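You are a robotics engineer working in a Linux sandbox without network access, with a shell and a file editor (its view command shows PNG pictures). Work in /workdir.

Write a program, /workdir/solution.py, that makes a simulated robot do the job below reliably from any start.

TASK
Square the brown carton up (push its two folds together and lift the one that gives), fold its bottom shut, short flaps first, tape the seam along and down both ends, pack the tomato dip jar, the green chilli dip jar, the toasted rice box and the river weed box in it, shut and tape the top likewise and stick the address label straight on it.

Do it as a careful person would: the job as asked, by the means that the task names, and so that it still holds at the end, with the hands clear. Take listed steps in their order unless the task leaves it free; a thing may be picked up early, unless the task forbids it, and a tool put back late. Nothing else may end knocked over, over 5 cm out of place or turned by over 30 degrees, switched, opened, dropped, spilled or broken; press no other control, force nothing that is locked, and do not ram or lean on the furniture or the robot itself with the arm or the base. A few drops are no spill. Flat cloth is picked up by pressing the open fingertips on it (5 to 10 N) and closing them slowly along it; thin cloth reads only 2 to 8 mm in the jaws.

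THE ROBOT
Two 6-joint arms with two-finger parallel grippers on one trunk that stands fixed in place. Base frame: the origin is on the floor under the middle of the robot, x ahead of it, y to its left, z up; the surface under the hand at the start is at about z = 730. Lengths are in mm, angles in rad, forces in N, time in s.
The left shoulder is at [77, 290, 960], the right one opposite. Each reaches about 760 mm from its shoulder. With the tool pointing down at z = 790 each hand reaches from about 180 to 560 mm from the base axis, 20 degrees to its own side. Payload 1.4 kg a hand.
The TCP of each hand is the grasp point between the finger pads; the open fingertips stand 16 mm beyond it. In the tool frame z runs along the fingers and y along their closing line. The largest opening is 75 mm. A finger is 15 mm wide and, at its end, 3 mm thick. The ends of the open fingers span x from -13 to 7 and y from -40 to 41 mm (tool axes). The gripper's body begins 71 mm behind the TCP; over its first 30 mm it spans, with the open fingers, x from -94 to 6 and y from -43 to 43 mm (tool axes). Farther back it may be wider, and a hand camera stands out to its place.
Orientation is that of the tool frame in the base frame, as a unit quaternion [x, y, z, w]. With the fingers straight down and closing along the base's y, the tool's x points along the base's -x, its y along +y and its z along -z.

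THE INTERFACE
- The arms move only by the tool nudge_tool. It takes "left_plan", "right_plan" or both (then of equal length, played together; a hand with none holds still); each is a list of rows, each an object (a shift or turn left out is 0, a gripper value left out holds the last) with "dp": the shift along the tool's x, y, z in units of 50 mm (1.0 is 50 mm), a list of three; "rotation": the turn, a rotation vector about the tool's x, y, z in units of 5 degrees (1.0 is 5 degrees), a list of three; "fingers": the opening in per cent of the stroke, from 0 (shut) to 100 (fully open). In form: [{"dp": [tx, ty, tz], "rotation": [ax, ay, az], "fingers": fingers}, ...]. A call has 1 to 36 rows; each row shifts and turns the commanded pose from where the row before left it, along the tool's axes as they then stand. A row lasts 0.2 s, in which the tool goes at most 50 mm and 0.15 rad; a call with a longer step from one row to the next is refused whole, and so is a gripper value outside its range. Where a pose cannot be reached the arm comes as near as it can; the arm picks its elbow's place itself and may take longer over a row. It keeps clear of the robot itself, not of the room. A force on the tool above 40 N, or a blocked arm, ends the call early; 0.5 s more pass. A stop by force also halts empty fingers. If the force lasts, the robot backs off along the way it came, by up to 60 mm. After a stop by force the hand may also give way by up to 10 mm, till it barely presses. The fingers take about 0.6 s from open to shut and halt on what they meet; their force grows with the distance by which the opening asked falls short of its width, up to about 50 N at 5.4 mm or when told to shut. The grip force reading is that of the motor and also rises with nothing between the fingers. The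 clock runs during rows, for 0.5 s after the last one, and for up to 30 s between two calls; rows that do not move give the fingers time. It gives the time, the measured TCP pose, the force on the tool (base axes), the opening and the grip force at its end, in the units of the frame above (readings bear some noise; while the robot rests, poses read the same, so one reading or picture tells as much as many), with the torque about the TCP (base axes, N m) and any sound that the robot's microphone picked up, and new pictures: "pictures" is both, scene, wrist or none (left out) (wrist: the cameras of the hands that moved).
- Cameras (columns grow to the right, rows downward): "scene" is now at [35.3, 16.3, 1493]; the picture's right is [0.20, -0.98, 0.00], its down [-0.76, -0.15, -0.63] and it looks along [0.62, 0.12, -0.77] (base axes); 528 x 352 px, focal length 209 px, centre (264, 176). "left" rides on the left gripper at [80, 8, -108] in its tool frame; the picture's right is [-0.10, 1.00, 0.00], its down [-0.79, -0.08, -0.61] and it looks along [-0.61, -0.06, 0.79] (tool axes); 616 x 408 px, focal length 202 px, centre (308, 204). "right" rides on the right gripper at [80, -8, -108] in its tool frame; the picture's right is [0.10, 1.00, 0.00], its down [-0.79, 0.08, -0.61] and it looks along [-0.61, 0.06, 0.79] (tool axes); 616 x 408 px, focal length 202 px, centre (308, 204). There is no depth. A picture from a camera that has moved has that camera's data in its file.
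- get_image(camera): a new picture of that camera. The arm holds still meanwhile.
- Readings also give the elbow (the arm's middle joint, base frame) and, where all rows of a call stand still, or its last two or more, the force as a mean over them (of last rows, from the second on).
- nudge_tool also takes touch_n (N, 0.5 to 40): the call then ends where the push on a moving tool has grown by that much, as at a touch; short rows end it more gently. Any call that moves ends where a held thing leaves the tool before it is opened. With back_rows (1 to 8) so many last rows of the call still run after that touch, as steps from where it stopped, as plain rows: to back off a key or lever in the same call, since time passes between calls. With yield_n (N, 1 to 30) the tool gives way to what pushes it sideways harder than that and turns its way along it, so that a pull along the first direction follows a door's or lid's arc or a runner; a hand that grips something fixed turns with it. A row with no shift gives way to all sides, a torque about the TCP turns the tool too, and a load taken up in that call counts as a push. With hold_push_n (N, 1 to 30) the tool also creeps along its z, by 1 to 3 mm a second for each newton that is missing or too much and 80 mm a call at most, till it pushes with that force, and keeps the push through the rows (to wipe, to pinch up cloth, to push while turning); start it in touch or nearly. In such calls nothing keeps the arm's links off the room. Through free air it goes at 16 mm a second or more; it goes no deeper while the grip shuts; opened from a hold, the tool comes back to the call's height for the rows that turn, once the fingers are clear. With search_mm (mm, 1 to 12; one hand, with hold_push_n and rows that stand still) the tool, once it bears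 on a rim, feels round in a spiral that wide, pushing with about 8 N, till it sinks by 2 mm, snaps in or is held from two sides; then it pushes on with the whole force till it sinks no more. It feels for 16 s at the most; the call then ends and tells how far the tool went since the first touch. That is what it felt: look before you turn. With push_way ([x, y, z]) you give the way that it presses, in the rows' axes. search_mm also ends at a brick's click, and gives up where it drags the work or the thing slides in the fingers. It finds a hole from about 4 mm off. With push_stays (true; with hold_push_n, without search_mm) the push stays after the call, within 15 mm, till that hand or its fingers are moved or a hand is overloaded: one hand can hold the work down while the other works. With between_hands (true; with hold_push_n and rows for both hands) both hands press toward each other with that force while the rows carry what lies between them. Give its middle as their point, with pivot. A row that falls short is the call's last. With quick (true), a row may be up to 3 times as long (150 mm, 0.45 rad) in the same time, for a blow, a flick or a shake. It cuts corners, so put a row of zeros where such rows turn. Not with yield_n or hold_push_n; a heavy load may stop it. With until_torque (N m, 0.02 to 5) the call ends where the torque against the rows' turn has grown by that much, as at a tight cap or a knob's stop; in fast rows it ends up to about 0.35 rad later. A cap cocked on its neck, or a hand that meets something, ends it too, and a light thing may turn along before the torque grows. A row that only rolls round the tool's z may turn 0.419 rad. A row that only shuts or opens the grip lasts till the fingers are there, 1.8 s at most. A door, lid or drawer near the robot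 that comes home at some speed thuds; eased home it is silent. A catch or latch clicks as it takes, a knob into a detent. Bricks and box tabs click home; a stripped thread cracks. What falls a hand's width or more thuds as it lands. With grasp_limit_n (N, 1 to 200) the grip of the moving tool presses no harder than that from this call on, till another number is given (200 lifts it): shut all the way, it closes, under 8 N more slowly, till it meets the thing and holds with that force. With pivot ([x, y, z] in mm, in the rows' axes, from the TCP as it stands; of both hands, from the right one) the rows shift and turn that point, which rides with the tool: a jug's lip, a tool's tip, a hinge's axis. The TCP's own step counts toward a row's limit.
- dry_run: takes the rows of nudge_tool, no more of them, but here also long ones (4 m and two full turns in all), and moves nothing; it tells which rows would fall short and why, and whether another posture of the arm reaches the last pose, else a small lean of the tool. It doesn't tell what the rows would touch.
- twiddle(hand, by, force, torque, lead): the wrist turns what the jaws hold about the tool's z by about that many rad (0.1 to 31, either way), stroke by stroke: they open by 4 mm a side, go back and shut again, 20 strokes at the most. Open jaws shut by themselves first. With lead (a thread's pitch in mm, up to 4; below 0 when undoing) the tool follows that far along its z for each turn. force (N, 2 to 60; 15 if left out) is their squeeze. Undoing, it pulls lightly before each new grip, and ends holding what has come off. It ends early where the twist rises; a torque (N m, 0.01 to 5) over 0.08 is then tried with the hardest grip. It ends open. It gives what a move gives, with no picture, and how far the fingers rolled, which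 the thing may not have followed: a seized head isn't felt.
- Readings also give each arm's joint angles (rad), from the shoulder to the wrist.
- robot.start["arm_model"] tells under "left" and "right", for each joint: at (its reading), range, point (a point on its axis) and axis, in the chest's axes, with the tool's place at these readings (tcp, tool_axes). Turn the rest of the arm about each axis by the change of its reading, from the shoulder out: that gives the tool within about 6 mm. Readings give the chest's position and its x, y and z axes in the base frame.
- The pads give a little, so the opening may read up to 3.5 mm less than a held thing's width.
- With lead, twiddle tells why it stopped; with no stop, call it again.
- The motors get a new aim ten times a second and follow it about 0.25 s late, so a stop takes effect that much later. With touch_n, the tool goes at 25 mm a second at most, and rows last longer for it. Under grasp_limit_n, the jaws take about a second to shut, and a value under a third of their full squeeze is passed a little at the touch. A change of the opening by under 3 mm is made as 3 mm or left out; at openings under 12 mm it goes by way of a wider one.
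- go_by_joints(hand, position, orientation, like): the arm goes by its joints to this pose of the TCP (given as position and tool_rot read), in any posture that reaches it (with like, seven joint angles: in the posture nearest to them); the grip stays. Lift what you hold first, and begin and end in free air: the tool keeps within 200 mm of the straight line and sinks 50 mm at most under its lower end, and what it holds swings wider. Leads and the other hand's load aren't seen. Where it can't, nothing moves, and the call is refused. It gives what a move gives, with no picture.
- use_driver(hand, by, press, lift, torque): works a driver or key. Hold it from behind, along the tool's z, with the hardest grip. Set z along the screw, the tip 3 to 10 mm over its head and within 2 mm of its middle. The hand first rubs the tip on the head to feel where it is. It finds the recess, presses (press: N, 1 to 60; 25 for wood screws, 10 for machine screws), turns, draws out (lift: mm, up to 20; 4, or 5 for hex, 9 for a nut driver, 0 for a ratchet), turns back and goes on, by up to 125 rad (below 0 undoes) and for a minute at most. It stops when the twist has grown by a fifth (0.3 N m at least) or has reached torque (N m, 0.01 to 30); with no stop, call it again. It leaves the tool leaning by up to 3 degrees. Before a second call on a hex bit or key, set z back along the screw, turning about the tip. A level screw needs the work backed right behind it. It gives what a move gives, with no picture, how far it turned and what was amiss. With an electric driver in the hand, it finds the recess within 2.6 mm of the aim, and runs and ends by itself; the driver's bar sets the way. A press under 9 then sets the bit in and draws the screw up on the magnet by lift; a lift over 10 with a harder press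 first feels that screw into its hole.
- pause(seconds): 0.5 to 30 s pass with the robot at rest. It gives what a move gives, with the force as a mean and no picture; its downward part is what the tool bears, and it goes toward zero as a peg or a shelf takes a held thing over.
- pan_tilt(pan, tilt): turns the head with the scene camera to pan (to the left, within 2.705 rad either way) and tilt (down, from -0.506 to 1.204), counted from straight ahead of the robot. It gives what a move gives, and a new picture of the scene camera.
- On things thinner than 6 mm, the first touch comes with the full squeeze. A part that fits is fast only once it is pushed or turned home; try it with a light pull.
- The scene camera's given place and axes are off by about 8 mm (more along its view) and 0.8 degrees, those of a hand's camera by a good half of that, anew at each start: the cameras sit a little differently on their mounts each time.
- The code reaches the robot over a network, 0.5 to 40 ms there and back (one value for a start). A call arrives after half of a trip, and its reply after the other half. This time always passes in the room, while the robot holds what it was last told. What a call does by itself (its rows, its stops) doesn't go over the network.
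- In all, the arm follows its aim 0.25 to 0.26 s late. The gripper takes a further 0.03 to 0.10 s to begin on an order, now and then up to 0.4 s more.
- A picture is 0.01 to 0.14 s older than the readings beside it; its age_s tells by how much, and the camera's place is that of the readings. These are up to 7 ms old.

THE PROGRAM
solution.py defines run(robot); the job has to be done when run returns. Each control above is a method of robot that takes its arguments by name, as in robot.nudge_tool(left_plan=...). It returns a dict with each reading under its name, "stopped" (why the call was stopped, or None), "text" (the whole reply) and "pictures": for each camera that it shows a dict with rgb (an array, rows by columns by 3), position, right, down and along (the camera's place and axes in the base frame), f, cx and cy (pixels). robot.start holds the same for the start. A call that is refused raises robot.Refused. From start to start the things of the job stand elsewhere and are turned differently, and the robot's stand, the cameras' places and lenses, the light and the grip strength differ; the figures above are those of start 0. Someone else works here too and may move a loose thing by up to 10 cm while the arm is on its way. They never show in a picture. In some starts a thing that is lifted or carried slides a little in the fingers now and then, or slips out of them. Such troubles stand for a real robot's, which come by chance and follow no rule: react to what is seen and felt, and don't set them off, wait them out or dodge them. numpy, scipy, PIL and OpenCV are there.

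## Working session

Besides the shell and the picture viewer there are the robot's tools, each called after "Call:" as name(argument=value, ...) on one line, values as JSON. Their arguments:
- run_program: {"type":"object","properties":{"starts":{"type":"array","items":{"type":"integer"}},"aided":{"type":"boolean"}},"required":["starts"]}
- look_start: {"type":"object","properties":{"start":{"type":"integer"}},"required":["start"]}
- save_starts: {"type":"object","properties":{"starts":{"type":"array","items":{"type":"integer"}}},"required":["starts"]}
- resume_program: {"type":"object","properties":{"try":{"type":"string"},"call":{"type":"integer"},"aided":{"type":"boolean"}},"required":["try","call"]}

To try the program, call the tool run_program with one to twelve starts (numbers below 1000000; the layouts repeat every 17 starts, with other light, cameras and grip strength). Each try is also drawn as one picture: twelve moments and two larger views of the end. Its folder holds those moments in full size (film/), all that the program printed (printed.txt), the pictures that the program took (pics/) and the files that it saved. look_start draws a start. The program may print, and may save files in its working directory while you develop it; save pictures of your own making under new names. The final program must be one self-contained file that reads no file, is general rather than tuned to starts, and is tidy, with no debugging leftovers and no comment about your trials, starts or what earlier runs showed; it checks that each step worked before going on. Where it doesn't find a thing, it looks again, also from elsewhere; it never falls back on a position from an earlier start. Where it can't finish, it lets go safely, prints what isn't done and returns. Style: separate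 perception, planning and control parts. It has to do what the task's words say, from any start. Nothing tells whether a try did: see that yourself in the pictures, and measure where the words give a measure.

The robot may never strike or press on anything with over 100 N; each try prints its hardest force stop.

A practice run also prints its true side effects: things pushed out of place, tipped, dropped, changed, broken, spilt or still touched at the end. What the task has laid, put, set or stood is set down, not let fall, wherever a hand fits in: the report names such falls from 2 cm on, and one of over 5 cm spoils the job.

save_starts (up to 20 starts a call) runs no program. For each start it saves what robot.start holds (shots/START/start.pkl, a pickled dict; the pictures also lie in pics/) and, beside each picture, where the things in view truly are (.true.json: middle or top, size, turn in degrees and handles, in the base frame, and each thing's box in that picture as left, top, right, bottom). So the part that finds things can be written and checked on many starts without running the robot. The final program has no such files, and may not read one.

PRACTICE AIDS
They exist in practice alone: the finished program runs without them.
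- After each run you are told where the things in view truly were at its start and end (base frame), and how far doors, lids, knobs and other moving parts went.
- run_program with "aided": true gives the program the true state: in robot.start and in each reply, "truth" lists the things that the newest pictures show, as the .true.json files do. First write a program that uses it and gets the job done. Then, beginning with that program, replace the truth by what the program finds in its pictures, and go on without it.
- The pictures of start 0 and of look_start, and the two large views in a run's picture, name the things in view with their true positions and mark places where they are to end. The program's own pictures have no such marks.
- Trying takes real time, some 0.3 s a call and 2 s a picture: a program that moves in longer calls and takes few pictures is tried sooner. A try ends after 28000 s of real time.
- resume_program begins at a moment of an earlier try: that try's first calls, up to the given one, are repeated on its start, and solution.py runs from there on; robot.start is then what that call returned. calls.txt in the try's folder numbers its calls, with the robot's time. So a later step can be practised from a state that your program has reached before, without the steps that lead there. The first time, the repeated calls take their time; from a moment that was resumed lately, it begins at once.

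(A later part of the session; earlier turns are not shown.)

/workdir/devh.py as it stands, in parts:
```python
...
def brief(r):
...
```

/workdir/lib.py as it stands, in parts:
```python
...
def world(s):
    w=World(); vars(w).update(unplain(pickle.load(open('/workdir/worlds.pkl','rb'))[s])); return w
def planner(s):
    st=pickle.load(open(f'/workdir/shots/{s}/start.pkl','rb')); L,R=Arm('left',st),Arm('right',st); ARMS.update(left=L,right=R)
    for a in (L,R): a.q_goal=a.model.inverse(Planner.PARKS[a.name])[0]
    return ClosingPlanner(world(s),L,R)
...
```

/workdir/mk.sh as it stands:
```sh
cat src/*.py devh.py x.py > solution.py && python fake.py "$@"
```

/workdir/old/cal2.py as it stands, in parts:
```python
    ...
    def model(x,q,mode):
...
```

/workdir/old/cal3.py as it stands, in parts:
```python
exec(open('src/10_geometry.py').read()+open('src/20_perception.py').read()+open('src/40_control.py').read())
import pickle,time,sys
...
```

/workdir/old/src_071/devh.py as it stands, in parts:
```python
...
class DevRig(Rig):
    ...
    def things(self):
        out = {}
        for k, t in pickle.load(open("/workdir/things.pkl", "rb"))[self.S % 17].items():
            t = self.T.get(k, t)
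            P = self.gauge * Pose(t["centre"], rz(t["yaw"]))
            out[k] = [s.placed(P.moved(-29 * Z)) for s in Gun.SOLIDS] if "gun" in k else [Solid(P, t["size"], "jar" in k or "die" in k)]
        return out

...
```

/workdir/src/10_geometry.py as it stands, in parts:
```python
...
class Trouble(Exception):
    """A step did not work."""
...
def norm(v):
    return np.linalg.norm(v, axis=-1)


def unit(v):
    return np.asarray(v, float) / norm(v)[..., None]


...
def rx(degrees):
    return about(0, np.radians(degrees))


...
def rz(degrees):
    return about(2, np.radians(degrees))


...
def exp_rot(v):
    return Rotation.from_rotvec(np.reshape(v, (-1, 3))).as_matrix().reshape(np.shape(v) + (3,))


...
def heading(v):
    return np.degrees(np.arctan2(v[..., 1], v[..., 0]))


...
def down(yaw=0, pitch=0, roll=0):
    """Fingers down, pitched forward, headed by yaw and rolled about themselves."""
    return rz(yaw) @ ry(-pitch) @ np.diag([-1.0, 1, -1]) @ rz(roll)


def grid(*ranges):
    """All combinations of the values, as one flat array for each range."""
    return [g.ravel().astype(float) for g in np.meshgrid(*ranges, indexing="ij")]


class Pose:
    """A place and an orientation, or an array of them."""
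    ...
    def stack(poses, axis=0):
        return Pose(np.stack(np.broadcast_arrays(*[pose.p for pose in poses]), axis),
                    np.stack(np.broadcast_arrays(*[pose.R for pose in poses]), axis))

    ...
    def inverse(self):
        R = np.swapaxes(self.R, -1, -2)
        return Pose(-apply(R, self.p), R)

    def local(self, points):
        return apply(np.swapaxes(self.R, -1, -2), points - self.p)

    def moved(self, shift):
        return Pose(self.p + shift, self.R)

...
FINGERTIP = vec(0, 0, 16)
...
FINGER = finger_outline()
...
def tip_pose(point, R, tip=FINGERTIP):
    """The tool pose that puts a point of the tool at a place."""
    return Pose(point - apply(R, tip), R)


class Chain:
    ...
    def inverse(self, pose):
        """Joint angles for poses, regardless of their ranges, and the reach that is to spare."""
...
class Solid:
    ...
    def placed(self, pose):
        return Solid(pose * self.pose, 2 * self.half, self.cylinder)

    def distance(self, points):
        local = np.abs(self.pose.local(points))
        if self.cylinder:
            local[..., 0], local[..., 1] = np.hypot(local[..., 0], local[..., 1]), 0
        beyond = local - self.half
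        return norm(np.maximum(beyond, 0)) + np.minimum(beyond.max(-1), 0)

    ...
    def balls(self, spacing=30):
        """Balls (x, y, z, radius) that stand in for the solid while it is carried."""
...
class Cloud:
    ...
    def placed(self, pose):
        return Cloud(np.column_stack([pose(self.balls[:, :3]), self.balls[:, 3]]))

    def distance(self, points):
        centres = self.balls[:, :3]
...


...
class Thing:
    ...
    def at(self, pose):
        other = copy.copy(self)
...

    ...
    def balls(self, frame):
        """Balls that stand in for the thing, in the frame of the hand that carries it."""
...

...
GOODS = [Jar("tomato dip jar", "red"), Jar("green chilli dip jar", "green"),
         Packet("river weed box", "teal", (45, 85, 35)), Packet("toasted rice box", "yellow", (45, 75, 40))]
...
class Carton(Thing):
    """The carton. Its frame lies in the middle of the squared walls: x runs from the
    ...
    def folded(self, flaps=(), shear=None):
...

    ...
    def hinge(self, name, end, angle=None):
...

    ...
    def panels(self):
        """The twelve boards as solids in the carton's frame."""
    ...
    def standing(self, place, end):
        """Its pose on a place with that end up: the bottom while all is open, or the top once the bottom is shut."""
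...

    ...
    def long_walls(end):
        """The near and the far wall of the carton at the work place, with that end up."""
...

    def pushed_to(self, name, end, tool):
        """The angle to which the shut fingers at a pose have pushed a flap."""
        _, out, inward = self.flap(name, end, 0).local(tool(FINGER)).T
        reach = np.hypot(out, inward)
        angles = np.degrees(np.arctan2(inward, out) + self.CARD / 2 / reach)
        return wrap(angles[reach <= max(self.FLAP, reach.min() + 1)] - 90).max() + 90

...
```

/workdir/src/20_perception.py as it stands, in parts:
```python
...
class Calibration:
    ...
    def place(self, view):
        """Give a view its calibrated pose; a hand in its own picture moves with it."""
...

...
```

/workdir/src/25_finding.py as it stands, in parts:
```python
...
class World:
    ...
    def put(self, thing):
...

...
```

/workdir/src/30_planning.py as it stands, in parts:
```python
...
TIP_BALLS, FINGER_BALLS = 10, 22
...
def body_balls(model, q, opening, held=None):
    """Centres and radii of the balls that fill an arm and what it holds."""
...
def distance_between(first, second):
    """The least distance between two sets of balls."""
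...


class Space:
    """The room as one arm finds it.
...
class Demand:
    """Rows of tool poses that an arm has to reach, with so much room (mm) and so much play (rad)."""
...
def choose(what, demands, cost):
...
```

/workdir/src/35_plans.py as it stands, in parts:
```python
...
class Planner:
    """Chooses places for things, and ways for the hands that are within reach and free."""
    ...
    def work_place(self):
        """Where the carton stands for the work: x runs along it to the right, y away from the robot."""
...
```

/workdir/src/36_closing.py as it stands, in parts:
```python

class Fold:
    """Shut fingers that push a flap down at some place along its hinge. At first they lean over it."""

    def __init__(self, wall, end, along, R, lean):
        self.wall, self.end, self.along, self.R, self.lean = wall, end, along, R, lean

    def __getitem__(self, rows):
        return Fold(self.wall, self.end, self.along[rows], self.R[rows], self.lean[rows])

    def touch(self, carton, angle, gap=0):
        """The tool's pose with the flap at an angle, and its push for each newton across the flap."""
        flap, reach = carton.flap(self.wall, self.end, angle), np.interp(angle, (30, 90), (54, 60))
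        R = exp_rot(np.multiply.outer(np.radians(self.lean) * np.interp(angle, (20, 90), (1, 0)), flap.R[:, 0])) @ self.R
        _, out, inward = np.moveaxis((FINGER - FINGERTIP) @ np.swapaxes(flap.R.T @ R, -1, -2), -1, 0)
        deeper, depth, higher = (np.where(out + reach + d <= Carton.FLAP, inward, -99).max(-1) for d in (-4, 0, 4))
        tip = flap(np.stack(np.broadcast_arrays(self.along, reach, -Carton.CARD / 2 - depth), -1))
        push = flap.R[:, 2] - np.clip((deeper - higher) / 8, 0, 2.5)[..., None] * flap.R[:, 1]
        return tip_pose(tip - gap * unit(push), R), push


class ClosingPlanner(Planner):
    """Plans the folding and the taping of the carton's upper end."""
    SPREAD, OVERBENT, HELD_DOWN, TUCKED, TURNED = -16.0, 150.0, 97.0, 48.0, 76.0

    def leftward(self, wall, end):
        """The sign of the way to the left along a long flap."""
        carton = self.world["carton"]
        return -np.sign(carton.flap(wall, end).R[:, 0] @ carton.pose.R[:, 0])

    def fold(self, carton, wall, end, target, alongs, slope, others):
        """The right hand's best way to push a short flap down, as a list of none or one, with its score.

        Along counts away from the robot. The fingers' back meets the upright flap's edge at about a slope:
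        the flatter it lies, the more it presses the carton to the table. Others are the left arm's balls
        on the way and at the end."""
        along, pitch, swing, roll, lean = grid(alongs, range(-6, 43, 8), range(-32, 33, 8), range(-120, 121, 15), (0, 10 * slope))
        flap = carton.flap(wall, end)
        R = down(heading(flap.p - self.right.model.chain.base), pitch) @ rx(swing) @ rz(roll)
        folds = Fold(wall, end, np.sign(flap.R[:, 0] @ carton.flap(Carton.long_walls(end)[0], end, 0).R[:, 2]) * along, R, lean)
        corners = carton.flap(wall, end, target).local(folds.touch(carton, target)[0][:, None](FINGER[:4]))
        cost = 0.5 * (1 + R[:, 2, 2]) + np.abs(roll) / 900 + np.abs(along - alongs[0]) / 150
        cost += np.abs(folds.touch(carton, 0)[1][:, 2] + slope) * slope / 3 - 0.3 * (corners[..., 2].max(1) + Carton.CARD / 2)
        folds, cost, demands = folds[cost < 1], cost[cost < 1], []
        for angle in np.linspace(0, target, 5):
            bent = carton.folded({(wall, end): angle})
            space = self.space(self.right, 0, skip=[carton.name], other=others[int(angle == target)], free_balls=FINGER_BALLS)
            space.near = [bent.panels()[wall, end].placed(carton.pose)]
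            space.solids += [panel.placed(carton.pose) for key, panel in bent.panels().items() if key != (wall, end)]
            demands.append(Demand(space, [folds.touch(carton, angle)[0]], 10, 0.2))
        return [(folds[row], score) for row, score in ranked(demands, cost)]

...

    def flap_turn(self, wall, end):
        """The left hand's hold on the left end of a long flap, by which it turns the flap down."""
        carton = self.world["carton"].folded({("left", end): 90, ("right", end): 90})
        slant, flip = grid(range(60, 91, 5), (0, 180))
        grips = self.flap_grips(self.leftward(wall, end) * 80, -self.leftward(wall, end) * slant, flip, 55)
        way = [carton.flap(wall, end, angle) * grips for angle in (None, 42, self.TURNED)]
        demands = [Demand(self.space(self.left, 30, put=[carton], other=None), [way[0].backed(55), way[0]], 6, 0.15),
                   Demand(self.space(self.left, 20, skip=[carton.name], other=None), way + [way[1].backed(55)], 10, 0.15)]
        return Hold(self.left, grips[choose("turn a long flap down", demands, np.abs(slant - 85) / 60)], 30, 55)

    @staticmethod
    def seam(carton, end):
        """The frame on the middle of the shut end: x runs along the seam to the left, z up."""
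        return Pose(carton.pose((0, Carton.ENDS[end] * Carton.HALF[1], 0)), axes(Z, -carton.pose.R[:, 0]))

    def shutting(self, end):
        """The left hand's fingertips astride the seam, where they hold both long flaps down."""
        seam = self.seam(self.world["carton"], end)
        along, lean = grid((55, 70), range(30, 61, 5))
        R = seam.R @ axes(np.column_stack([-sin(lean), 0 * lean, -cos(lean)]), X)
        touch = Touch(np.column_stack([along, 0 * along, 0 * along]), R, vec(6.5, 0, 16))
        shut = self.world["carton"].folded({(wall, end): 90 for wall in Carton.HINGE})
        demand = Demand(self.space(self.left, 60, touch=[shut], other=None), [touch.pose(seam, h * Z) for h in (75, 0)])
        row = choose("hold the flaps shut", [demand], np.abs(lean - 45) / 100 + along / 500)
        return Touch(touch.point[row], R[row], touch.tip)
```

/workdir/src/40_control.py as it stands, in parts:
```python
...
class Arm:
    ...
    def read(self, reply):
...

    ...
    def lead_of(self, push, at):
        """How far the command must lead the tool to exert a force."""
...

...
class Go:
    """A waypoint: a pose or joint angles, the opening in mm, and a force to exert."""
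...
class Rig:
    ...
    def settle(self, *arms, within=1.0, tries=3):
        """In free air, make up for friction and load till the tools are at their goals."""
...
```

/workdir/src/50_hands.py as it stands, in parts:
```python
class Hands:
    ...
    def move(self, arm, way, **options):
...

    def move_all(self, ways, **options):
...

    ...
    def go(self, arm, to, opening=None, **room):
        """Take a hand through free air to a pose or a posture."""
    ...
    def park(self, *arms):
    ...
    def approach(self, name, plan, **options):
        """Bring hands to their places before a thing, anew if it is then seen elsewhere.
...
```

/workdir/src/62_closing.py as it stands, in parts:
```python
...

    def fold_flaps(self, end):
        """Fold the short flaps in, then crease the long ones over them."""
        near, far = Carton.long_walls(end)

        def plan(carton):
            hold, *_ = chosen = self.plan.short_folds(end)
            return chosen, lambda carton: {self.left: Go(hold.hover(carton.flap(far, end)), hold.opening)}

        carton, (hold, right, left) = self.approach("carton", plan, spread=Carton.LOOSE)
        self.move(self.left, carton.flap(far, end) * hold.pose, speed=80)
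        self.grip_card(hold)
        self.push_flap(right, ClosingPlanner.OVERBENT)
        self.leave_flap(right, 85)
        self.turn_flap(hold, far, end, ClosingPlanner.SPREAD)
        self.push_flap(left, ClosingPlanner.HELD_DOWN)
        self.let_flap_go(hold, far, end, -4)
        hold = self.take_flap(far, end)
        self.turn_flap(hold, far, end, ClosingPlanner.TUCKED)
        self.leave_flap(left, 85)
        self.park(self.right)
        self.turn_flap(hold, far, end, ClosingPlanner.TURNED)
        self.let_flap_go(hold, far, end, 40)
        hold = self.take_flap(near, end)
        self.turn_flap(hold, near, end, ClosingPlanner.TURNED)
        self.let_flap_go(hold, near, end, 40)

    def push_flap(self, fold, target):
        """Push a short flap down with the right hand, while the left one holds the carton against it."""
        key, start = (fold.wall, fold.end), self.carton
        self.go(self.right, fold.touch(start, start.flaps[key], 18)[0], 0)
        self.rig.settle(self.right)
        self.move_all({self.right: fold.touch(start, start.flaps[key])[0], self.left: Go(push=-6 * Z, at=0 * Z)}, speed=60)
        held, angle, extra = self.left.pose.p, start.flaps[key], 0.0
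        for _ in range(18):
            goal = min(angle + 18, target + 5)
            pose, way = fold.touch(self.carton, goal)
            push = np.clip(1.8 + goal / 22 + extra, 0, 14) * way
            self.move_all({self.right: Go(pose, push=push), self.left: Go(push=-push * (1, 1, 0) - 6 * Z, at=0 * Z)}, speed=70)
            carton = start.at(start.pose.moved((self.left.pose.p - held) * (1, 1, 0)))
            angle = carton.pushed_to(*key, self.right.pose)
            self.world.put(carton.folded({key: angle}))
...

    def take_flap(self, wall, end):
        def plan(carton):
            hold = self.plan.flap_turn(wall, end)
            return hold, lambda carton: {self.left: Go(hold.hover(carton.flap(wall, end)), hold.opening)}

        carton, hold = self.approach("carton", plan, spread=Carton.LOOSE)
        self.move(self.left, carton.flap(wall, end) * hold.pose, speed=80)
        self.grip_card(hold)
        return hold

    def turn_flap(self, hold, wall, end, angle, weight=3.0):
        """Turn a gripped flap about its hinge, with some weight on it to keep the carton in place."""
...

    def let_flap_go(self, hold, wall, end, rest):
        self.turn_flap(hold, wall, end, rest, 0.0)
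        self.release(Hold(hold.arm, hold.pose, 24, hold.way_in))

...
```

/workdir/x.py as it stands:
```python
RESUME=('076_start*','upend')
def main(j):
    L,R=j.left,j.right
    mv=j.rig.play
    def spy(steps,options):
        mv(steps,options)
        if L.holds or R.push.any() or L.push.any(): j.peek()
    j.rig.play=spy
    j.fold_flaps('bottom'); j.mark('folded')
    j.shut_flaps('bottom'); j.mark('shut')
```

```bash
cd /workdir && cp src/36_closing.py old/36_vA.py && cp src/62_closing.py old/62_vA.py
python - <<'E'
import re
s=open('src/36_closing.py').read()
a=s.index('    def touch(self, carton, angle, gap=0):'); b=s.index('class ClosingPlanner')
s=s[:a]+'''    def touch(self, carton, angle, gap=0):
        """The tool's pose with the flap at an angle, and its push for each newton across the flap."""
        flap, reach = carton.flap(self.wall, self.end, angle), np.interp(angle, (30, 90), (55, 60))
        R = exp_rot(np.multiply.outer(np.radians(self.lean) * np.interp(angle, (5, 55), (1, 0)), flap.R[:, 0])) @ self.R
        _, out, inward = np.moveaxis((FINGER - FINGERTIP) @ np.swapaxes(flap.R.T @ R, -1, -2), -1, 0)
        deeper, depth, higher = (np.where(out + reach + d <= Carton.FLAP, inward, -99).max(-1) for d in (-4, 0, 4))
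        tip = flap(np.stack(np.broadcast_arrays(self.along, reach, -Carton.CARD / 2 - depth), -1))
        push = flap.R[:, 2] - np.clip((deeper - higher) / 8, 0, 6)[..., None] * flap.R[:, 1]
        return tip_pose(tip - gap * unit(push), R), push

    def slant(self, carton, angle):
        """How much the push goes sideways, for each newton downward."""
        push = self.touch(carton, angle)[1]
        return norm(push[..., :2]) / np.maximum(-push[..., 2], 0.5)


'''+s[b:]
a=s.index('    def fold(self, carton'); b=s.index('    def flap_turn')
s=s[:a]+'''    def fold(self, wall, end, target, alongs, stays=False):
        """How the right hand pushes a short flap down, at a place along it that counts away from the robot.

        With the carton not held, the fingers' back presses on the flap's edge so steeply that nothing slides.
        If the fingers stay, they leave room for turning the far flap."""
        carton, (near, far), holds = self.world["carton"], Carton.long_walls(end), self.left.holds
        along, pitch, swing, roll, lean = grid(alongs, range(-6, 43, 8), range(-40, 41, 8), range(-120, 121, 15), (-14, 0, 14))
        flap, angles = carton.flap(wall, end), np.linspace(carton.flaps[wall, end], target, 5)
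        R = down(heading(flap.p - self.right.model.chain.base), pitch) @ rx(swing) @ rz(roll)
        folds = Fold(wall, end, np.sign(flap.R[:, 0] @ carton.flap(near, end, 0).R[:, 2]) * along, R, lean)
        corners = carton.flap(wall, end, target).local(folds.touch(carton, target)[0][:, None](FINGER[:4]))
        cost = 0.5 * (1 + R[:, 2, 2]) + np.abs(roll) / 900 + np.abs(along - alongs[0]) / 150 + np.abs(lean) / 200
        cost -= 0.3 * (corners[..., 2].max(1) + Carton.CARD / 2)
        folds, cost = folds[cost < 1], cost[cost < 1]
        slants = np.array([folds.slant(carton, angle) for angle in np.linspace(angles[0], 70, 6)])
        cost += (0.05 if holds else 2) * (np.maximum(0, slants - 0.35).mean(0) + np.maximum(0, 0.3 - slants[0]))
        demands = []
        for angle in angles:
            bent = carton.folded({(wall, end): angle})
            space = self.space(self.right, 0, skip=[carton.name], free_balls=FINGER_BALLS)
            space.near = [bent.panels()[wall, end].placed(carton.pose)]
            space.solids += [panel.placed(carton.pose) for key, panel in bent.panels().items() if key != (wall, end)]
            demands.append(Demand(space, [folds.touch(carton, angle)[0]], 10, 0.2))
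        for angle in (20, self.TUCKED) * stays:
            flap = carton.folded({(far, end): angle})
            space = Space(self.right.model, 0, [flap.panels()[far, end].placed(carton.pose)],
                          other=self.left.balls([flap.flap(far, end) * holds[1].pose]))
            demands.append(Demand(space, [folds.touch(carton, target)[0]], 10, 0.2))
        return folds[choose(f"fold the {wall} flap", demands, cost)]

'''+s[b:]
s=s.replace('''        carton = self.world["carton"].folded({("left", end): 90, ("right", end): 90})
        slant''','''        carton = self.world["carton"]
        slant''')
s=s.replace('self.space(self.left, 30, put=[carton], other=None)','self.space(self.left, 30, other=None)')
s=s.replace("At first they lean over it.","At first they lean more or less.")
open('src/36_closing.py','w').write(s)

s=open('src/62_closing.py').read()
a=s.index('    def fold_flaps'); b=s.index('    def take_flap')
s=s[:a]+'''    def fold_flaps(self, end):
        """Fold the short flaps in, then crease the long ones over them.

        One short flap is bent so far that it stays down. The other is held down till a long flap covers it."""
        (near, far), plan = Carton.long_walls(end), self.plan
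        first, second = ("left", "right") if end == "bottom" else ("right", "left")
        self.park(self.left)
        if self.carton.flaps["left", end] < 40:
            _, fold = self.approach("carton", lambda _: self.before_fold("left", end), spread=Carton.LOOSE)
            self.push_flap(fold, plan.HELD_DOWN)
            self.leave_flap(fold)
        hold = self.take_flap(far, end)
        self.turn_flap(hold, far, end, plan.SPREAD)
        fold = plan.fold(first, end, plan.OVERBENT, (20, 5, -10))
        self.push_flap(fold, plan.OVERBENT)
        self.leave_flap(fold)
        fold = plan.fold(second, end, plan.HELD_DOWN, (-30, -38), stays=True)
        self.push_flap(fold, plan.HELD_DOWN)
        self.turn_flap(hold, far, end, plan.TUCKED)
        self.leave_flap(fold, 85)
        self.park(self.right)
        self.turn_flap(hold, far, end, plan.TURNED)
        self.let_flap_go(hold, far, end)
        hold = self.take_flap(near, end)
        self.turn_flap(hold, near, end, plan.TURNED)
        self.let_flap_go(hold, near, end)

    def before_fold(self, wall, end):
        fold = self.plan.fold(wall, end, self.plan.HELD_DOWN, (0, -15))
        return fold, lambda carton: {self.right: Go(fold.touch(carton, carton.flaps[wall, end], 18)[0], 0)}

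    def push_flap(self, fold, target):
        """Push a short flap down with the right hand. If the left one holds the carton, it bears that push."""
        key, start, holder = (fold.wall, fold.end), self.carton, self.left
        angle, held, extra = start.flaps[key], holder.pose.p, 0.0
        self.go(self.right, fold.touch(start, angle, 18)[0], 0)
        self.rig.settle(self.right)
        self.move(self.right, fold.touch(start, angle)[0], speed=60)
        for _ in range(16):
            goal = min(angle + 18, target + 5)
            pose, way = fold.touch(self.carton, goal)
            push = way * min(Carton.bending_force(goal, start.flaps[key]) + extra, 14 / norm(way))
            legs = {self.right: Go(pose, push=push)}
            if holder.holds:
                legs[holder] = Go(push=-push * (1, 1, 0) - 3 * Z, at=holder.goal.local(pose.p) / 2)
            self.move_all(legs, speed=70)
            carton = start.at(start.pose.moved((holder.pose.p - held) * (1, 1, 0)))
            angle = carton.pushed_to(*key, self.right.pose)
            self.world.put(carton.folded({key: angle}))
            extra += 0.6 * np.radians(goal - angle) * 60 / self.right.lead_of(unit(way), FINGERTIP)
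            if angle > target - 1.5:
                return
        raise Trouble(f"the {fold.wall} flap did not go down")

    def leave_flap(self, fold, rest=None):
        """Let a pushed flap come back to where it rests, and lift the fingers off it."""
        key, carton = (fold.wall, fold.end), self.carton
        rest = rest or Carton.rest_after(carton.flaps[key])
        way = [Go(fold.touch(carton, angle)[0], push=0 * Z) for angle in np.linspace(carton.flaps[key], rest, 4)]
        legs = {self.right: way + [fold.touch(carton, rest, 40)[0]]}
        self.move_all({**legs, self.left: Go(push=-3 * Z, at=0 * Z)} if self.left.holds else legs, speed=80)
        self.world.put(carton.folded({key: rest}))

'''+s[b:]
s=s.replace('''    def let_flap_go(self, hold, wall, end, rest):
        self.turn_flap(hold, wall, end, rest, 0.0)''','''    def let_flap_go(self, hold, wall, end):
        self.turn_flap(hold, wall, end, Carton.rest_after(self.carton.flaps[wall, end]), 0.0)''')
open('src/62_closing.py','w').write(s)

s=open('src/10_geometry.py').read()
s=s.replace('''    def pushed_to(self''','''    @staticmethod
    def rest_after(angle):
        """The angle that a flap springs back to after it was bent."""
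        return 0.6 * (angle - 10)

    @staticmethod
    def bending_force(angle, rest):
        """The force near a short flap's edge that bends it from its rest to an angle."""
        return 1.4 + min((angle - rest) / 6.5, 0.4 + angle / 20)

    def pushed_to(self''')
open('src/10_geometry.py','w').write(s)
E
cat > t.py <<'E'
from lib import *
def detail(P,fo,target):
    o=[]; R=P.right; carton=P.world['carton']
    for a in np.linspace(carton.flaps[fo.wall,fo.end],target,5):
        bent=carton.folded({(fo.wall,fo.end):a}); pose,push=fo.touch(carton,a); q,m=R.model.inverse(pose); cen,rad=body_balls(R.model,q,0)
        d={k:(p.placed(carton.pose).distance(cen)-rad)[22*(k==(fo.wall,fo.end)):] for k,p in bent.panels().items()}; k=min(d,key=lambda k:d[k].min())
        o.append(f"{a:.0f}: m{m:.2f} {k[0][0]}{k[1][0]}#{d[k].argmin()} {d[k].min():.0f} L{distance_between((cen,rad),P.left.balls())[()]:.0f} s{fo.slant(carton,a):.2f}")
    print('  ',fo.wall,target,'al',fo.along,'ln',fo.lean,'z',np.round(carton.pose.R.T@fo.R[:,2],2),'x',np.round(carton.pose.R.T@fo.R[:,0],2)); print('      ',' | '.join(o))
for s in (5,0):
  P=planner(s); place=P.work_place(); print(s,place.p,heading(place.R[:,0]))
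  for g in GOODS: del P.world.things[g.name]
  for end in ('bottom','top'):
    c=Carton(Pose(),86); c=c.at(c.standing(place,end)); near,far=Carton.long_walls(end)
    if end=='top': c=c.folded({(w,'bottom'):90 for w in Carton.HINGE})
    P.world.put(c); P.left.holds=None; P.left.q_goal=P.left.model.inverse(Planner.PARKS['left'])[0]; P.left.fingers=100;P.left.width=75
    first,second=("left", "right") if end == "bottom" else ("right", "left")
    try:
        detail(P,P.fold('left',end,97,(0,-15)),97); c=P.world.put(c.folded({('left',end):52}))
        h=P.flap_turn(far,end); c=P.world.put(c.folded({(far,end):-16})); P.left.holds=(c,h); P.left.q_goal,m=P.left.model.inverse(c.flap(far,end)*h.pose); P.left.fingers=0;P.left.width=3; print('   hold',brief(h),m)
        detail(P,P.fold(first,end,150,(20,5,-10)),150); c=P.world.put(c.folded({(first,end):85}))
        detail(P,P.fold(second,end,97,(-30,-38),True),97)
    except Trouble as e: print(e)
E
./mk.sh 5 >/dev/null; time python t.py
```

```text
Traceback (most recent call last):
  File "/workdir/fake.py", line 40, in <module>
    for S in [int(a) for a in sys.argv[1:] if a.isdigit()] or (range(17) if 'all' in sys.argv else [None]): one(S)
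                                                                                                            ~~~^^^
  File "/workdir/fake.py", line 6, in one
    g={}; exec(src,g); Pose,Rot=g['Pose'],g['Rotation']; S=g['START']=g['START'] if S is None else S
          ~~~~^^^^^^^
  File "solution.py", line 2559, in <module>
    _trace(ClosingPlanner, "short_folds", "flap_turn", "shutting")
    ~~~~~~^^^^^^^^^^^^^^^^^^^^^^^^^^^^^^^^^^^^^^^^^^^^^^^^^^^^^^^^
  File "solution.py", line 2543, in _trace
    def wrapped(self, *a, _f=getattr(cls, name), _n=name, **k):
                             ~~~~~~~^^^^^^^^^^^
AttributeError: type object 'ClosingPlanner' has no attribute 'short_folds'
Traceback (most recent call last):
  File "/workdir/t.py", line 1, in <module>
    from lib import *
  File "/workdir/lib.py", line 3, in <module>
    exec(''.join(open(f).read() for f in sorted(glob.glob('/workdir/src/*.py')))+open('/workdir/devh.py').read())
    ~~~~^^^^^^^^^^^^^^^^^^^^^^^^^^^^^^^^^^^^^^^^^^^^^^^^^^^^^^^^^^^^^^^^^^^^^^^^^^^^^^^^^^^^^^^^^^^^^^^^^^^^^^^^^
  File "<string>", line 2559, in <module>
  File "<string>", line 2543, in _trace
AttributeError: type object 'ClosingPlanner' has no attribute 'short_folds'

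real	0m0.330s
user	0m0.501s
sys	0m0.032s
```

```bash
cd /workdir && sed -i 's/"short_folds", /"fold", /' devh.py && cat devh.py && ./mk.sh 5 ; time python t.py
```

```text
# ---------------------------------------------------------------- dev only
import pickle, os, sys, time, traceback
np.set_printoptions(precision=1, suppress=True, linewidth=200)
KEEP = ("command", "q_command", "q_goal", "lead", "push", "trim", "fingers", "load", "held", "holds", "adrift", "told_fingers", "read_pose", "q_read", "force", "width")
LOG, ARMS = [], {}


def plain(o):
    if isinstance(o, Arm): return ("Arm", o.name)
    if isinstance(o, Pose): return ("Pose", o.p.copy(), o.R.copy())
    if isinstance(o, dict): return {k: plain(v) for k, v in o.items()}
    if isinstance(o, (list, tuple)): return type(o)(plain(v) for v in o)
    if hasattr(o, "__dict__") and type(o).__name__ in globals(): return ("Obj", type(o).__name__, plain(vars(o)))
    return copy.deepcopy(o)


def unplain(o):
    if isinstance(o, tuple) and o and isinstance(o[0], str):
        if o[0] == "Arm": return ARMS[o[1]]
        if o[0] == "Pose": return Pose(o[1], o[2])
        if o[0] == "Obj":
            x = object.__new__(globals()[o[1]]); vars(x).update(unplain(o[2])); return x
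    if isinstance(o, dict): return {k: unplain(v) for k, v in o.items()}
    if isinstance(o, (list, tuple)): return type(o)(unplain(v) for v in o)
    return o


def log(*a): LOG.append(f"[{DevRig.n}] " + " ".join(map(str, a)))
def say(*a): log(*a); print(LOG[-1])


def describe(t):
    if t is None: return "None"
    o = f"{t.name[:6]} {t.pose.p.round(0)} yaw {heading(t.pose.R[:, 0]):.0f}"
    if isinstance(t, Carton):
        o += f" Y{(100 * t.pose.R[:, 1]).round(0)} sh {t.shear:.0f} " + " ".join(f"{w[0].upper()}{e[0]}={a:.0f}" for (w, e), a in t.flaps.items() if abs(a) > 2.5)
    return o


def true_carton(seen):
    T = {tuple(k.split()[2:4]): t for k, t in seen.items() if k.startswith("brown carton") and "inside" not in k}
    if len(T) < 3: return None
    c = Carton(Pose(), 90)
    for k, t in T.items():
        if k in c.flaps: c.flaps[k] = t["now"]
        if k[1:] == ("wall",): c.shear = 180 - t["now"] if k[0] == "back" else t["now"]
    P = c.panels(); A = [P[k or ("front", "wall")].pose.p for k in T]; B = [t["centre"] for t in T.values()]
    for k, t in T.items():
        if k in c.flaps: A.append(c.flap(*k).p); B.append(t["pivot"])
    A, B = np.array(A), np.array(B, float)
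    R = Rotation.align_vectors(B - B.mean(0), A - A.mean(0))[0].as_matrix()
    return c.at(Pose(B.mean(0) - R @ A.mean(0), R))


class DevRig(Rig):
    n = 0

    def __init__(self, robot):
        super().__init__(robot); ARMS.update(self.arms); self.views, self.seen = [], {}

    def call(self, control, **k):
        r = super().call(control, **k); DevRig.n += 1; self.last = r
        if r.get("truth"): self.seen = {t["name"]: t for t in r["truth"]}
        for l in r["text"].split("\n"):
            if l and not l.startswith(("stopped", "taken", "time", "left_", "right_", "chest", "head", "pictures", "left joints", "right joints", "truth")) and "so far" not in l: log("   >>", l[:200])
        if r.get("stopped"): log("   STOP", r["stopped"][:200])
        return r

    def play(self, steps, options):
        try: super().play(steps, options)
        finally: log("    ", *[f"{a.name[0].upper()} {a.pose(FINGERTIP).round(0)} lag{(a.goal(FINGERTIP) - a.pose(FINGERTIP)).round(0)}" + f" p{a.push.round(0)} F{a.force.round(0)}" * bool(a.push.any()) + f" w{a.width:.1f}" for a in steps])

    def look(self, camera):
        v = super().look(camera)
        self.views.append(plain(dict({k: x for k, x in vars(v).items() if k != "cache"}, n=self.n, truth=self.last.get("truth"))))
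        return v


class DevJob(Job):
    def __init__(self, robot):
        real, self.snaps = robot.start, {}
        self.S = int(os.getcwd().split("start")[-1].split("/")[0]) if "start" in os.getcwd() else START
        if RESUME:
            self.snaps = pickle.load(open(f"/workdir/runs/{RESUME[0].replace('*', str(self.S))}/snaps.pkl", "rb"))
            robot.start = self.snaps["start"]
        self.snaps["start"] = robot.start
        super().__init__(DevRig(robot)); robot.start = real
        if RESUME:
            s = unplain(self.snaps[RESUME[1]]); DevRig.n = s["n"]
            self.snaps = {k: v for k, v in self.snaps.items() if k == "start" or v["n"] <= s["n"]}
            for h, a in self.rig.arms.items(): vars(a).update(s[h]); a.model.calibration = s["cal"][h]
            self.rig.calibration.scene = s["cal"]["scene"]; vars(self.world).update(s["world"]); vars(self).update(s["job"])
        find = self.eyes.find

        def logged(thing, *arms, **k):
            seen = find(thing, *arms, **k); t = ""
            if isinstance(thing, Carton): t = describe(true_carton(self.rig.seen))
            else: t = [(v["centre"], v["yaw"], v["tilt"]) for n, v in self.rig.seen.items() if n.endswith(thing.name)]
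            log("find", [a.name for a in arms], describe(seen), "| moved", seen and (seen.pose.p - thing.pose.p).round(0), "| TRUE", t)
            return seen
        self.eyes.find = logged

    def mark(self, name):
        s = {h: {k: getattr(a, k) for k in KEEP} for h, a in self.rig.arms.items()}
        s.update(n=DevRig.n, cal={"scene": self.rig.calibration.scene, **{h: a.model.calibration for h, a in self.rig.arms.items()}}, world=vars(self.world),
                 job={k: v for k, v in vars(self).items() if k not in ("rig", "left", "right", "world", "eyes", "plan", "snaps", "S")})
        self.snaps[name] = plain(s); say("==", name)

    def peek(self, tag="", cam="scene"):
        self.rig.look(cam); log(tag, "TRUE", describe(true_carton(self.rig.seen)))

    def save(self):
        pickle.dump(self.snaps, open("snaps.pkl", "wb")); pickle.dump(self.rig.views, open("views.pkl", "wb"))
        open("log.txt", "w").write("\n".join(LOG) + "\n"); print("calls", DevRig.n)


def _trace(cls, *names):
    for name in names:
        def wrapped(self, *a, _f=getattr(cls, name), _n=name, **k):
            t = time.process_time(); r = _f(self, *a, **k)
            log("plan", _n, f"{time.process_time() - t:.1f}s", brief(r)); return r
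        setattr(cls, name, wrapped)


def brief(r):
    if isinstance(r, Pose): return f"<{r.p.round(0)} x{(100 * r.R[:, 0]).round(0)} z{(100 * r.R[:, 2]).round(0)}>"
    if isinstance(r, Hold): return f"Hold({r.arm.name} {brief(r.pose)} {r.opening})"
    if isinstance(r, Touch): return f"Touch({r.point} z{(100 * r.R[:, 2]).round(0)} x{(100 * r.R[:, 0]).round(0)})"
    if isinstance(r, Fold): return f"Fold({r.wall} {r.along} z{(100 * r.R[:, 2]).round(0)} x{(100 * r.R[:, 0]).round(0)})"
    if isinstance(r, dict): return " ".join(brief(v) for v in r.values())
    if isinstance(r, (list, tuple)): return " ".join(brief(v) for v in r)
    return str(r)


_trace(ClosingPlanner, "fold", "flap_turn", "shutting")
_trace(Planner, *[n for n, f in vars(Planner).items() if callable(f) and not isinstance(f, staticmethod) and n not in
                  ("__init__", "other", "space", "lookouts", "press", "picks", "free_spots", "fold_demands", "squaring_room", "work_room")])


def run(robot):
    j = DevJob(robot)
    try: main(j)
    except Exception as e:
        log(traceback.format_exc()); say("!!", repr(e), *[f"{f.name}:{f.lineno}" for f in traceback.extract_tb(e.__traceback__)[2:]])
        j.snaps["fail"] = dict(n=DevRig.n, world=plain(vars(j.world)))
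    finally: j.save()


RESUME = None
START = 5
5 2s ok calls 286
5 [ 490. -160.  730.] -52.0
   left 97 al 0.0 ln 0.0 z [-0.5  0.8  0.3] x [-0.5  0.  -0.8]
       0: m0.45 lb#7 17 L423 s0.59 | 24: m0.32 lb#7 32 L442 s0.65 | 48: m0.28 bb#26 27 L457 s0.78 | 73: m0.31 bb#22 17 L467 s0.31 | 97: m0.38 bb#22 16 L471 s0.12
   hold Hold(left <[-80.  55.   0.] x[  -9. -100.    0.] z[100.  -9.   0.]> 30) 0.6023016253762936
   left 150 al 20.0 ln 0.0 z [0.  1.  0.2] x [-0.9  0.1 -0.4]
       52: m0.26 lb#7 50 L59 s0.78 | 76: m0.35 bb#22 41 L59 s0.05 | 101: m0.45 fb#48 31 L51 s0.19 | 126: m0.53 bb#32 23 L40 s0.71 | 150: m0.61 bb#32 17 L31 s1.73
   right 97 al 30.0 ln 0.0 z [0.  0.9 0.3] x [-0.   0.3 -0.9]
       0: m0.32 fb#18 30 L177 s2.00 | 24: m0.39 fb#21 29 L154 s1.82 | 48: m0.47 fb#21 27 L132 s0.88 | 73: m0.57 fb#29 21 L111 s0.31 | 97: m0.67 fb#41 12 L97 s0.12
   left 97 al 0.0 ln -14.0 z [-0.5 -0.8 -0.2] x [-0.9  0.5  0.2]
       0: m0.68 lt#6 21 L369 s0.41 | 24: m0.53 lt#6 35 L429 s0.57 | 48: m0.40 bt#33 32 L467 s0.54 | 73: m0.38 bt#39 22 L485 s0.31 | 97: m0.43 rt#30 15 L494 s1.09
   hold Hold(left <[-80.  55.   0.] x[-34. -94.   0.] z[ 94. -34.   0.]> 30) 0.6881865405648737
   right 150 al -20.0 ln 0.0 z [-0.1 -0.9 -0.3] x [ 0.8 -0.3  0.5]
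       0: m0.23 rt#3 36 L150 s2.00 | 38: m0.46 rt#3 45 L115 s1.30 | 75: m0.60 bt#48 31 L79 s0.27 | 112: m0.60 bt#48 11 L66 s0.41 | 150: m0.56 rw#21 21 L83 s1.73
   left 97 al -30.0 ln 0.0 z [-0.2 -0.9 -0.3] x [ 0.1 -0.4  0.9]
       52: m0.76 bt#18 26 L65 s0.78 | 63: m0.77 bt#25 23 L65 s0.50 | 74: m0.80 bt#25 19 L66 s0.28 | 86: m0.83 bt#25 17 L65 s0.07 | 97: m0.87 bt#41 9 L61 s0.12
0 [ 460. -160.  730.] -52.0
   left 97 al 0.0 ln -14.0 z [-0.5  0.8  0.2] x [-0.8 -0.5 -0.3]
       0: m0.38 lb#6 22 L351 s0.48 | 24: m0.27 lb#6 37 L410 s0.44 | 48: m0.20 fb#33 32 L454 s0.51 | 73: m0.21 rb#30 18 L468 s0.31 | 97: m0.29 rb#30 10 L474 s0.34
   hold Hold(left <[-80.  55.   0.] x[-17. -98.   0.] z[ 98. -17.   0.]> 30) 0.5323842273880572
   left 150 al 20.0 ln 0.0 z [0.  1.  0.2] x [-0.9  0.1 -0.4]
       52: m0.34 lb#7 50 L56 s0.78 | 76: m0.42 bb#22 39 L57 s0.04 | 101: m0.52 fb#48 28 L51 s0.19 | 126: m0.60 fb#48 20 L39 s0.71 | 150: m0.67 bb#32 15 L30 s1.73
   right 97 al 30.0 ln 0.0 z [0.  0.9 0.3] x [-0.   0.3 -0.9]
       0: m0.42 fb#18 30 L177 s2.00 | 24: m0.47 fb#18 29 L153 s1.82 | 48: m0.54 fb#21 27 L131 s0.88 | 73: m0.63 fb#25 21 L110 s0.31 | 97: m0.73 fb#41 11 L97 s0.12
   left 97 al 0.0 ln -14.0 z [-0.5 -0.8 -0.2] x [-0.8  0.5  0. ]
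       0: m0.67 lt#5 18 L346 s0.36 | 24: m0.59 bt#30 30 L412 s0.40 | 48: m0.49 bt#30 17 L458 s0.63 | 73: m0.47 bt#33 16 L474 s0.31 | 97: m0.53 rt#32 12 L483 s1.29
   hold Hold(left <[-80.  55.   0.] x[-34. -94.   0.] z[ 94. -34.   0.]> 30) 0.5529084429553399
   right 150 al -20.0 ln 0.0 z [-0.1 -0.9 -0.3] x [ 0.8 -0.3  0.5]
       0: m0.42 rt#3 36 L150 s2.00 | 38: m0.55 rt#3 45 L115 s1.30 | 75: m0.61 bt#48 32 L79 s0.27 | 112: m0.61 bt#48 12 L66 s0.41 | 150: m0.57 rw#21 21 L83 s1.73
   left 97 al -30.0 ln 0.0 z [-0.2 -0.9 -0.3] x [-0.1 -0.3  0.9]
       52: m0.79 bt#29 27 L68 s0.78 | 63: m0.80 bt#29 23 L70 s0.50 | 74: m0.79 bt#29 20 L70 s0.28 | 86: m0.78 bt#39 14 L67 s0.07 | 97: m0.76 bt#39 9 L62 s0.12
real	0m4.474s
user	0m4.633s
sys	0m0.044s
```

```bash
cd /workdir && python - <<'E'
s=open('src/36_closing.py').read()
a=s.index('class Fold'); b=s.index('        push = flap.R[:, 2] - np.clip')
s=s[:a]+'''class Fold:
    """Shut fingers that push a flap down at some place along its hinge.

    At first they lean more or less than at the end. Halfway they may dip toward the hinge,
    so that the flap's edge stays on their back."""
    TIP, REACH = FINGER[:4].mean(0), 56.0

    def __init__(self, wall, end, along, R, lean, dip):
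        self.wall, self.end, self.along, self.R, self.lean, self.dip = wall, end, along, R, lean, dip

    def __getitem__(self, rows):
        return Fold(self.wall, self.end, self.along[rows], self.R[rows], self.lean[rows], self.dip[rows])

    def touch(self, carton, angle, gap=0):
        """The tool's pose with the flap at an angle, and its push for each newton across the flap."""
        flap = carton.flap(self.wall, self.end, angle)
        reach = self.REACH - self.dip * np.interp(angle, (0, 40, 60, 90), (0, 1, 1, 0))
        R = exp_rot(np.multiply.outer(np.radians(self.lean) * np.interp(angle, (5, 55), (1, 0)), flap.R[:, 0])) @ self.R
        _, out, inward = np.moveaxis((FINGER - self.TIP) @ np.swapaxes(flap.R.T @ R, -1, -2), -1, 0)
        deeper, depth, higher = (np.where(out + reach[..., None] + d <= Carton.FLAP, inward, -99).max(-1) for d in (-4, 0, 4))
        tip = flap(np.stack([self.along, reach, -Carton.CARD / 2 - depth], -1))
'''+s[b:]
s=s.replace("return tip_pose(tip - gap * unit(push), R), push","return tip_pose(tip - gap * unit(push), R, self.TIP), push")
s=s.replace('''        along, pitch, swing, roll, lean = grid(alongs, range(-6, 43, 8), range(-40, 41, 8), range(-120, 121, 15), (-14, 0, 14))
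''','''        along, pitch, swing, roll, lean, dip = grid(alongs, range(-6, 43, 8), range(-40, 41, 8), range(-120, 121, 15),
                                                    (0, 14) if holds else (-14, 0), (0,) if holds else (8, 16))
''').replace("* along, R, lean)","* along, R, lean, dip)")
open('src/36_closing.py','w').write(s)
E
sed -i "s/'ln',fo.lean,/'ln',fo.lean,'dip',fo.dip,/; s/for s in (5,0)/for s in (5,)/" t.py; python t.py; ./mk.sh 5
```

```text
5 [ 490. -160.  730.] -52.0
   left 97 al 0.0 ln 0.0 dip 16.0 z [-0.4  0.9  0.2] x [-0.8 -0.3 -0.5]
       0: m0.33 lb#6 19 L384 s0.30 | 24: m0.25 lb#6 28 L425 s0.41 | 48: m0.25 lb#6 31 L446 s0.44 | 73: m0.26 fb#39 19 L458 s0.31 | 97: m0.31 fb#39 11 L466 s0.12
   hold Hold(left <[-80.  55.   0.] x[  -9. -100.    0.] z[100.  -9.   0.]> 30) 0.6023016253762936
   left 150 al 20.0 ln 0.0 dip 0.0 z [0.  1.  0.2] x [-0.9  0.1 -0.4]
       52: m0.28 lb#7 48 L58 s0.78 | 76: m0.36 bb#22 41 L57 s0.24 | 101: m0.45 bb#32 33 L50 s0.19 | 126: m0.53 bb#32 25 L40 s0.71 | 150: m0.60 bb#32 19 L32 s1.73
   right 97 al 30.0 ln 0.0 dip 0.0 z [0.3 0.9 0.3] x [-0.   0.3 -0.9]
       0: m0.62 fb#18 26 L153 s1.57 | 24: m0.64 fb#18 27 L129 s1.64 | 48: m0.70 fb#21 25 L108 s0.88 | 73: m0.77 fb#29 19 L89 s0.31 | 97: m0.86 fb#40 10 L74 s0.12
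   left 97 al 0.0 ln 0.0 dip 16.0 z [-0.5 -0.8 -0.3] x [-0.7  0.1  0.7]
       0: m0.79 lt#6 14 L413 s0.29 | 24: m0.66 lt#7 22 L440 s0.58 | 48: m0.63 bt#39 21 L454 s0.42 | 73: m0.61 bt#39 15 L469 s0.31 | 97: m0.64 bt#39 15 L479 s0.12
   hold Hold(left <[-80.  55.   0.] x[-34. -94.   0.] z[ 94. -34.   0.]> 30) 0.6881865405648737
   right 150 al -20.0 ln 0.0 dip 0.0 z [-0.  -1.  -0.2] x [ 0.8 -0.1  0.5]
       0: m0.24 rt#3 36 L139 s1.36 | 38: m0.46 rt#3 44 L101 s1.30 | 75: m0.62 ft#26 38 L69 s0.27 | 112: m0.64 bt#48 13 L59 s0.41 | 150: m0.61 ft#30 18 L75 s1.73
   left 97 al -38.0 ln 0.0 dip 0.0 z [-0.4 -0.9 -0.2] x [ 0.1 -0.3  1. ]
       52: m0.50 bt#18 20 L68 s0.78 | 63: m0.52 bt#18 21 L69 s0.50 | 74: m0.54 bt#25 16 L69 s0.28 | 86: m0.57 bt#25 14 L66 s0.07 | 97: m0.60 bt#40 11 L61 s0.12
5 2s ok calls 286
```

Call:
resume_program(try="076_start5", call=191, aided=true)

```text
start 5: the program ran to its end; ended at 214 s after 1 calls; force stops 0; side effects: carton left bottom is still touched; picture: runs/080_start5/film.png
truly, at the start (base frame, mm): brown carton middle [442.0, -131.0, 732.0], turned -83.0 degrees; tomato dip jar middle [474.0, 133.0, 763.0], turned -75.0 degrees; brown carton inside top [400.0, -136.0, 808.0], turned -83.0 degrees; green chilli dip jar middle [381.0, 132.0, 763.0], turned -157.0 degrees; toasted rice box middle [627.0, 25.0, 750.0], turned 73.0 degrees; river weed box middle [582.0, 121.0, 747.0], turned -123.0 degrees; address label middle [736.0, 132.0, 805.0], turned -97.0 degrees; brown carton left bottom flap middle [356.0, -112.0, 738.0], turned to 0.0 degrees (shut 90.0, open 0.0); brown carton front bottom flap middle [356.0, -142.0, 732.0], turned to 0.0 degrees (shut 90.0, open 0.0); brown carton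 left wall middle [438.0, -101.0, 738.0], turned to 2.0 degrees (shut 90.0, open 0.0); brown carton back bottom flap middle [376.0, -291.0, 741.0], turned to 0.0 degrees (shut 90.0, open 0.0); black die middle [516.0, 440.0, 742.0], turned -90.0 degrees; brass die middle [516.0, 360.0, 742.0], turned -90.0 degrees; brown carton back wall middle [461.0, -280.0, 741.0], turned to 178.0 degrees (shut 90.0, open 0.0); brown carton left top flap middle [520.0, -91.0, 738.0], turned to 0.0 degrees (shut 90.0, open 0.0); brown carton front top flap middle [528.0, -120.0, 732.0], turned to 0.0 degrees (shut 90.0, open 0.0)
truly, at the end (base frame, mm): brown carton middle [285.0, -2.0, 833.0], turned 11.0 degrees; tomato dip jar middle [464.0, 170.0, 763.0], turned -75.0 degrees; brown carton inside top [256.0, 73.0, 867.0], turned 11.0 degrees; green chilli dip jar middle [381.0, 132.0, 763.0], turned -157.0 degrees; toasted rice box middle [627.0, 25.0, 750.0], turned 73.0 degrees; river weed box middle [582.0, 121.0, 747.0], turned -123.0 degrees; address label middle [736.0, 132.0, 805.0], turned -97.0 degrees; brown carton right bottom flap middle [350.0, 93.0, 949.0], turned to -0.0 degrees (shut 90.0, open 0.0); brown carton front bottom flap middle [252.0, -2.0, 913.0], turned to 0.2 degrees (shut 90.0, open 0.0); brown carton right wall middle [381.0, 94.0, 873.0], turned to 79.7 degrees (shut 90.0, open 0.0); brown carton right top flap middle [413.0, 93.0, 796.0], turned to 0.0 degrees (shut 90.0, open 0.0); brown carton back bottom flap middle [250.0, 157.0, 912.0], turned to -7.9 degrees (shut 90.0, open 0.0); brown carton front top flap middle [317.0, -2.0, 753.0], turned to 0.0 degrees (shut 90.0, open 0.0); brown carton back wall middle [284.0, 151.0, 833.0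], turned to 100.3 degrees (shut 90.0, open 0.0); brown carton left bottom flap middle [157.0, 56.0, 870.0], turned to 1.9 degrees (shut 90.0, open 0.0); brown carton left wall middle [187.0, 56.0, 793.0], turned to 79.7 degrees (shut 90.0, open 0.0)
truly, parts that move: brown carton left bottom flap turns from 90 (shut) to 0 (open) degrees: 0 at the start, 0 to 1.9 on the way, 1.9 at the end; brown carton front bottom flap turns from 90 (shut) to 0 (open) degrees: 0 at the start, 0 to 0.2 on the way, 0.2 at the end; brown carton left wall turns from 90 (shut) to 0 (open) degrees: 2 at the start, 2 to 85.4 on the way, 79.7 at the end; brown carton back bottom flap turns from 90 (shut) to 0 (open) degrees: 0 at the start, -7.9 to 0 on the way, -7.9 at the end; brown carton back wall turns from 90 (shut) to 0 (open) degrees: 178 at the start, 94.6 to 178 on the way, 100.3 at the end; brown carton left top flap turns from 90 (shut) to 0 (open) degrees: 0 at the start, 0 to 0 on the way, 0 at the end; brown carton front top flap turns from 90 (shut) to 0 (open) degrees: 0 at the start, -0.2 to 0 on the way, 0 at the end; brown carton right bottom flap turns from 90 (shut) to 0 (open) degrees: -0 at the start, -0 to -0 on the way, -0 at the end
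[192] !! Trouble('a move ended early: stopped in row 15 (right hand): the held thing left the tool; the commanded pose is now the measured one') fold_flaps:2337 approach:2026 go:1989 move:1974 move:1778 spy:2586 play:2500 play:1841
calls 192
```

```bash
cd /workdir && grep -n '==' runs/076_start5/log.txt; tail -3 runs/076_start5/calls.txt; head -3 runs/079_start5/calls.txt | cut -c1-200; grep -n 'resum\|repeated' runs/079_start5/calls.txt runs/080_start5/calls.txt | head; wc -l runs/07[6-9]*/calls.txt runs/080*/calls.txt; sed -n 186,196p runs/079_start5/calls.txt | cut -c1-150; cat runs/080_start5/log.txt | head -8
```

```text
50:[151] == square
89:[191] == upend
249 278.8 s pause
250 280.1 s nudge_tool
251 281.4 s nudge_tool
1 1.4 s nudge_tool
2 2.1 s go_by_joints
3 5.1 s nudge_tool
  251 runs/076_start5/calls.txt
  246 runs/077_start5/calls.txt
  235 runs/078_start5/calls.txt
  244 runs/079_start5/calls.txt
  192 runs/080_start5/calls.txt
 1168 total
186 207.7 s nudge_tool
187 208.4 s nudge_tool
188 209.5 s nudge_tool
189 210.6 s nudge_tool
190 210.7 s get_image
191 210.7 s get_image
192 215.3 s nudge_tool
193 216.1 s go_by_joints
194 220.0 s nudge_tool
195 220.1 s get_image
196 220.1 s get_image
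[191] plan fold 0.3s Fold(left 0.0 z[ -7.  43. -90.] x[-97.  17.  16.])
[192]    STOP stopped in row 15 (right hand): the held thing left the tool; the commanded pose is now the measured one
[192]      R [402. -26. 989.] lag[0. 0. 0.] w0.0
[192] Traceback (most recent call last):
  File "solution.py", line 2572, in run
    try: main(j)
         ~~~~^^^
  File "solution.py", line 2589, in main
```

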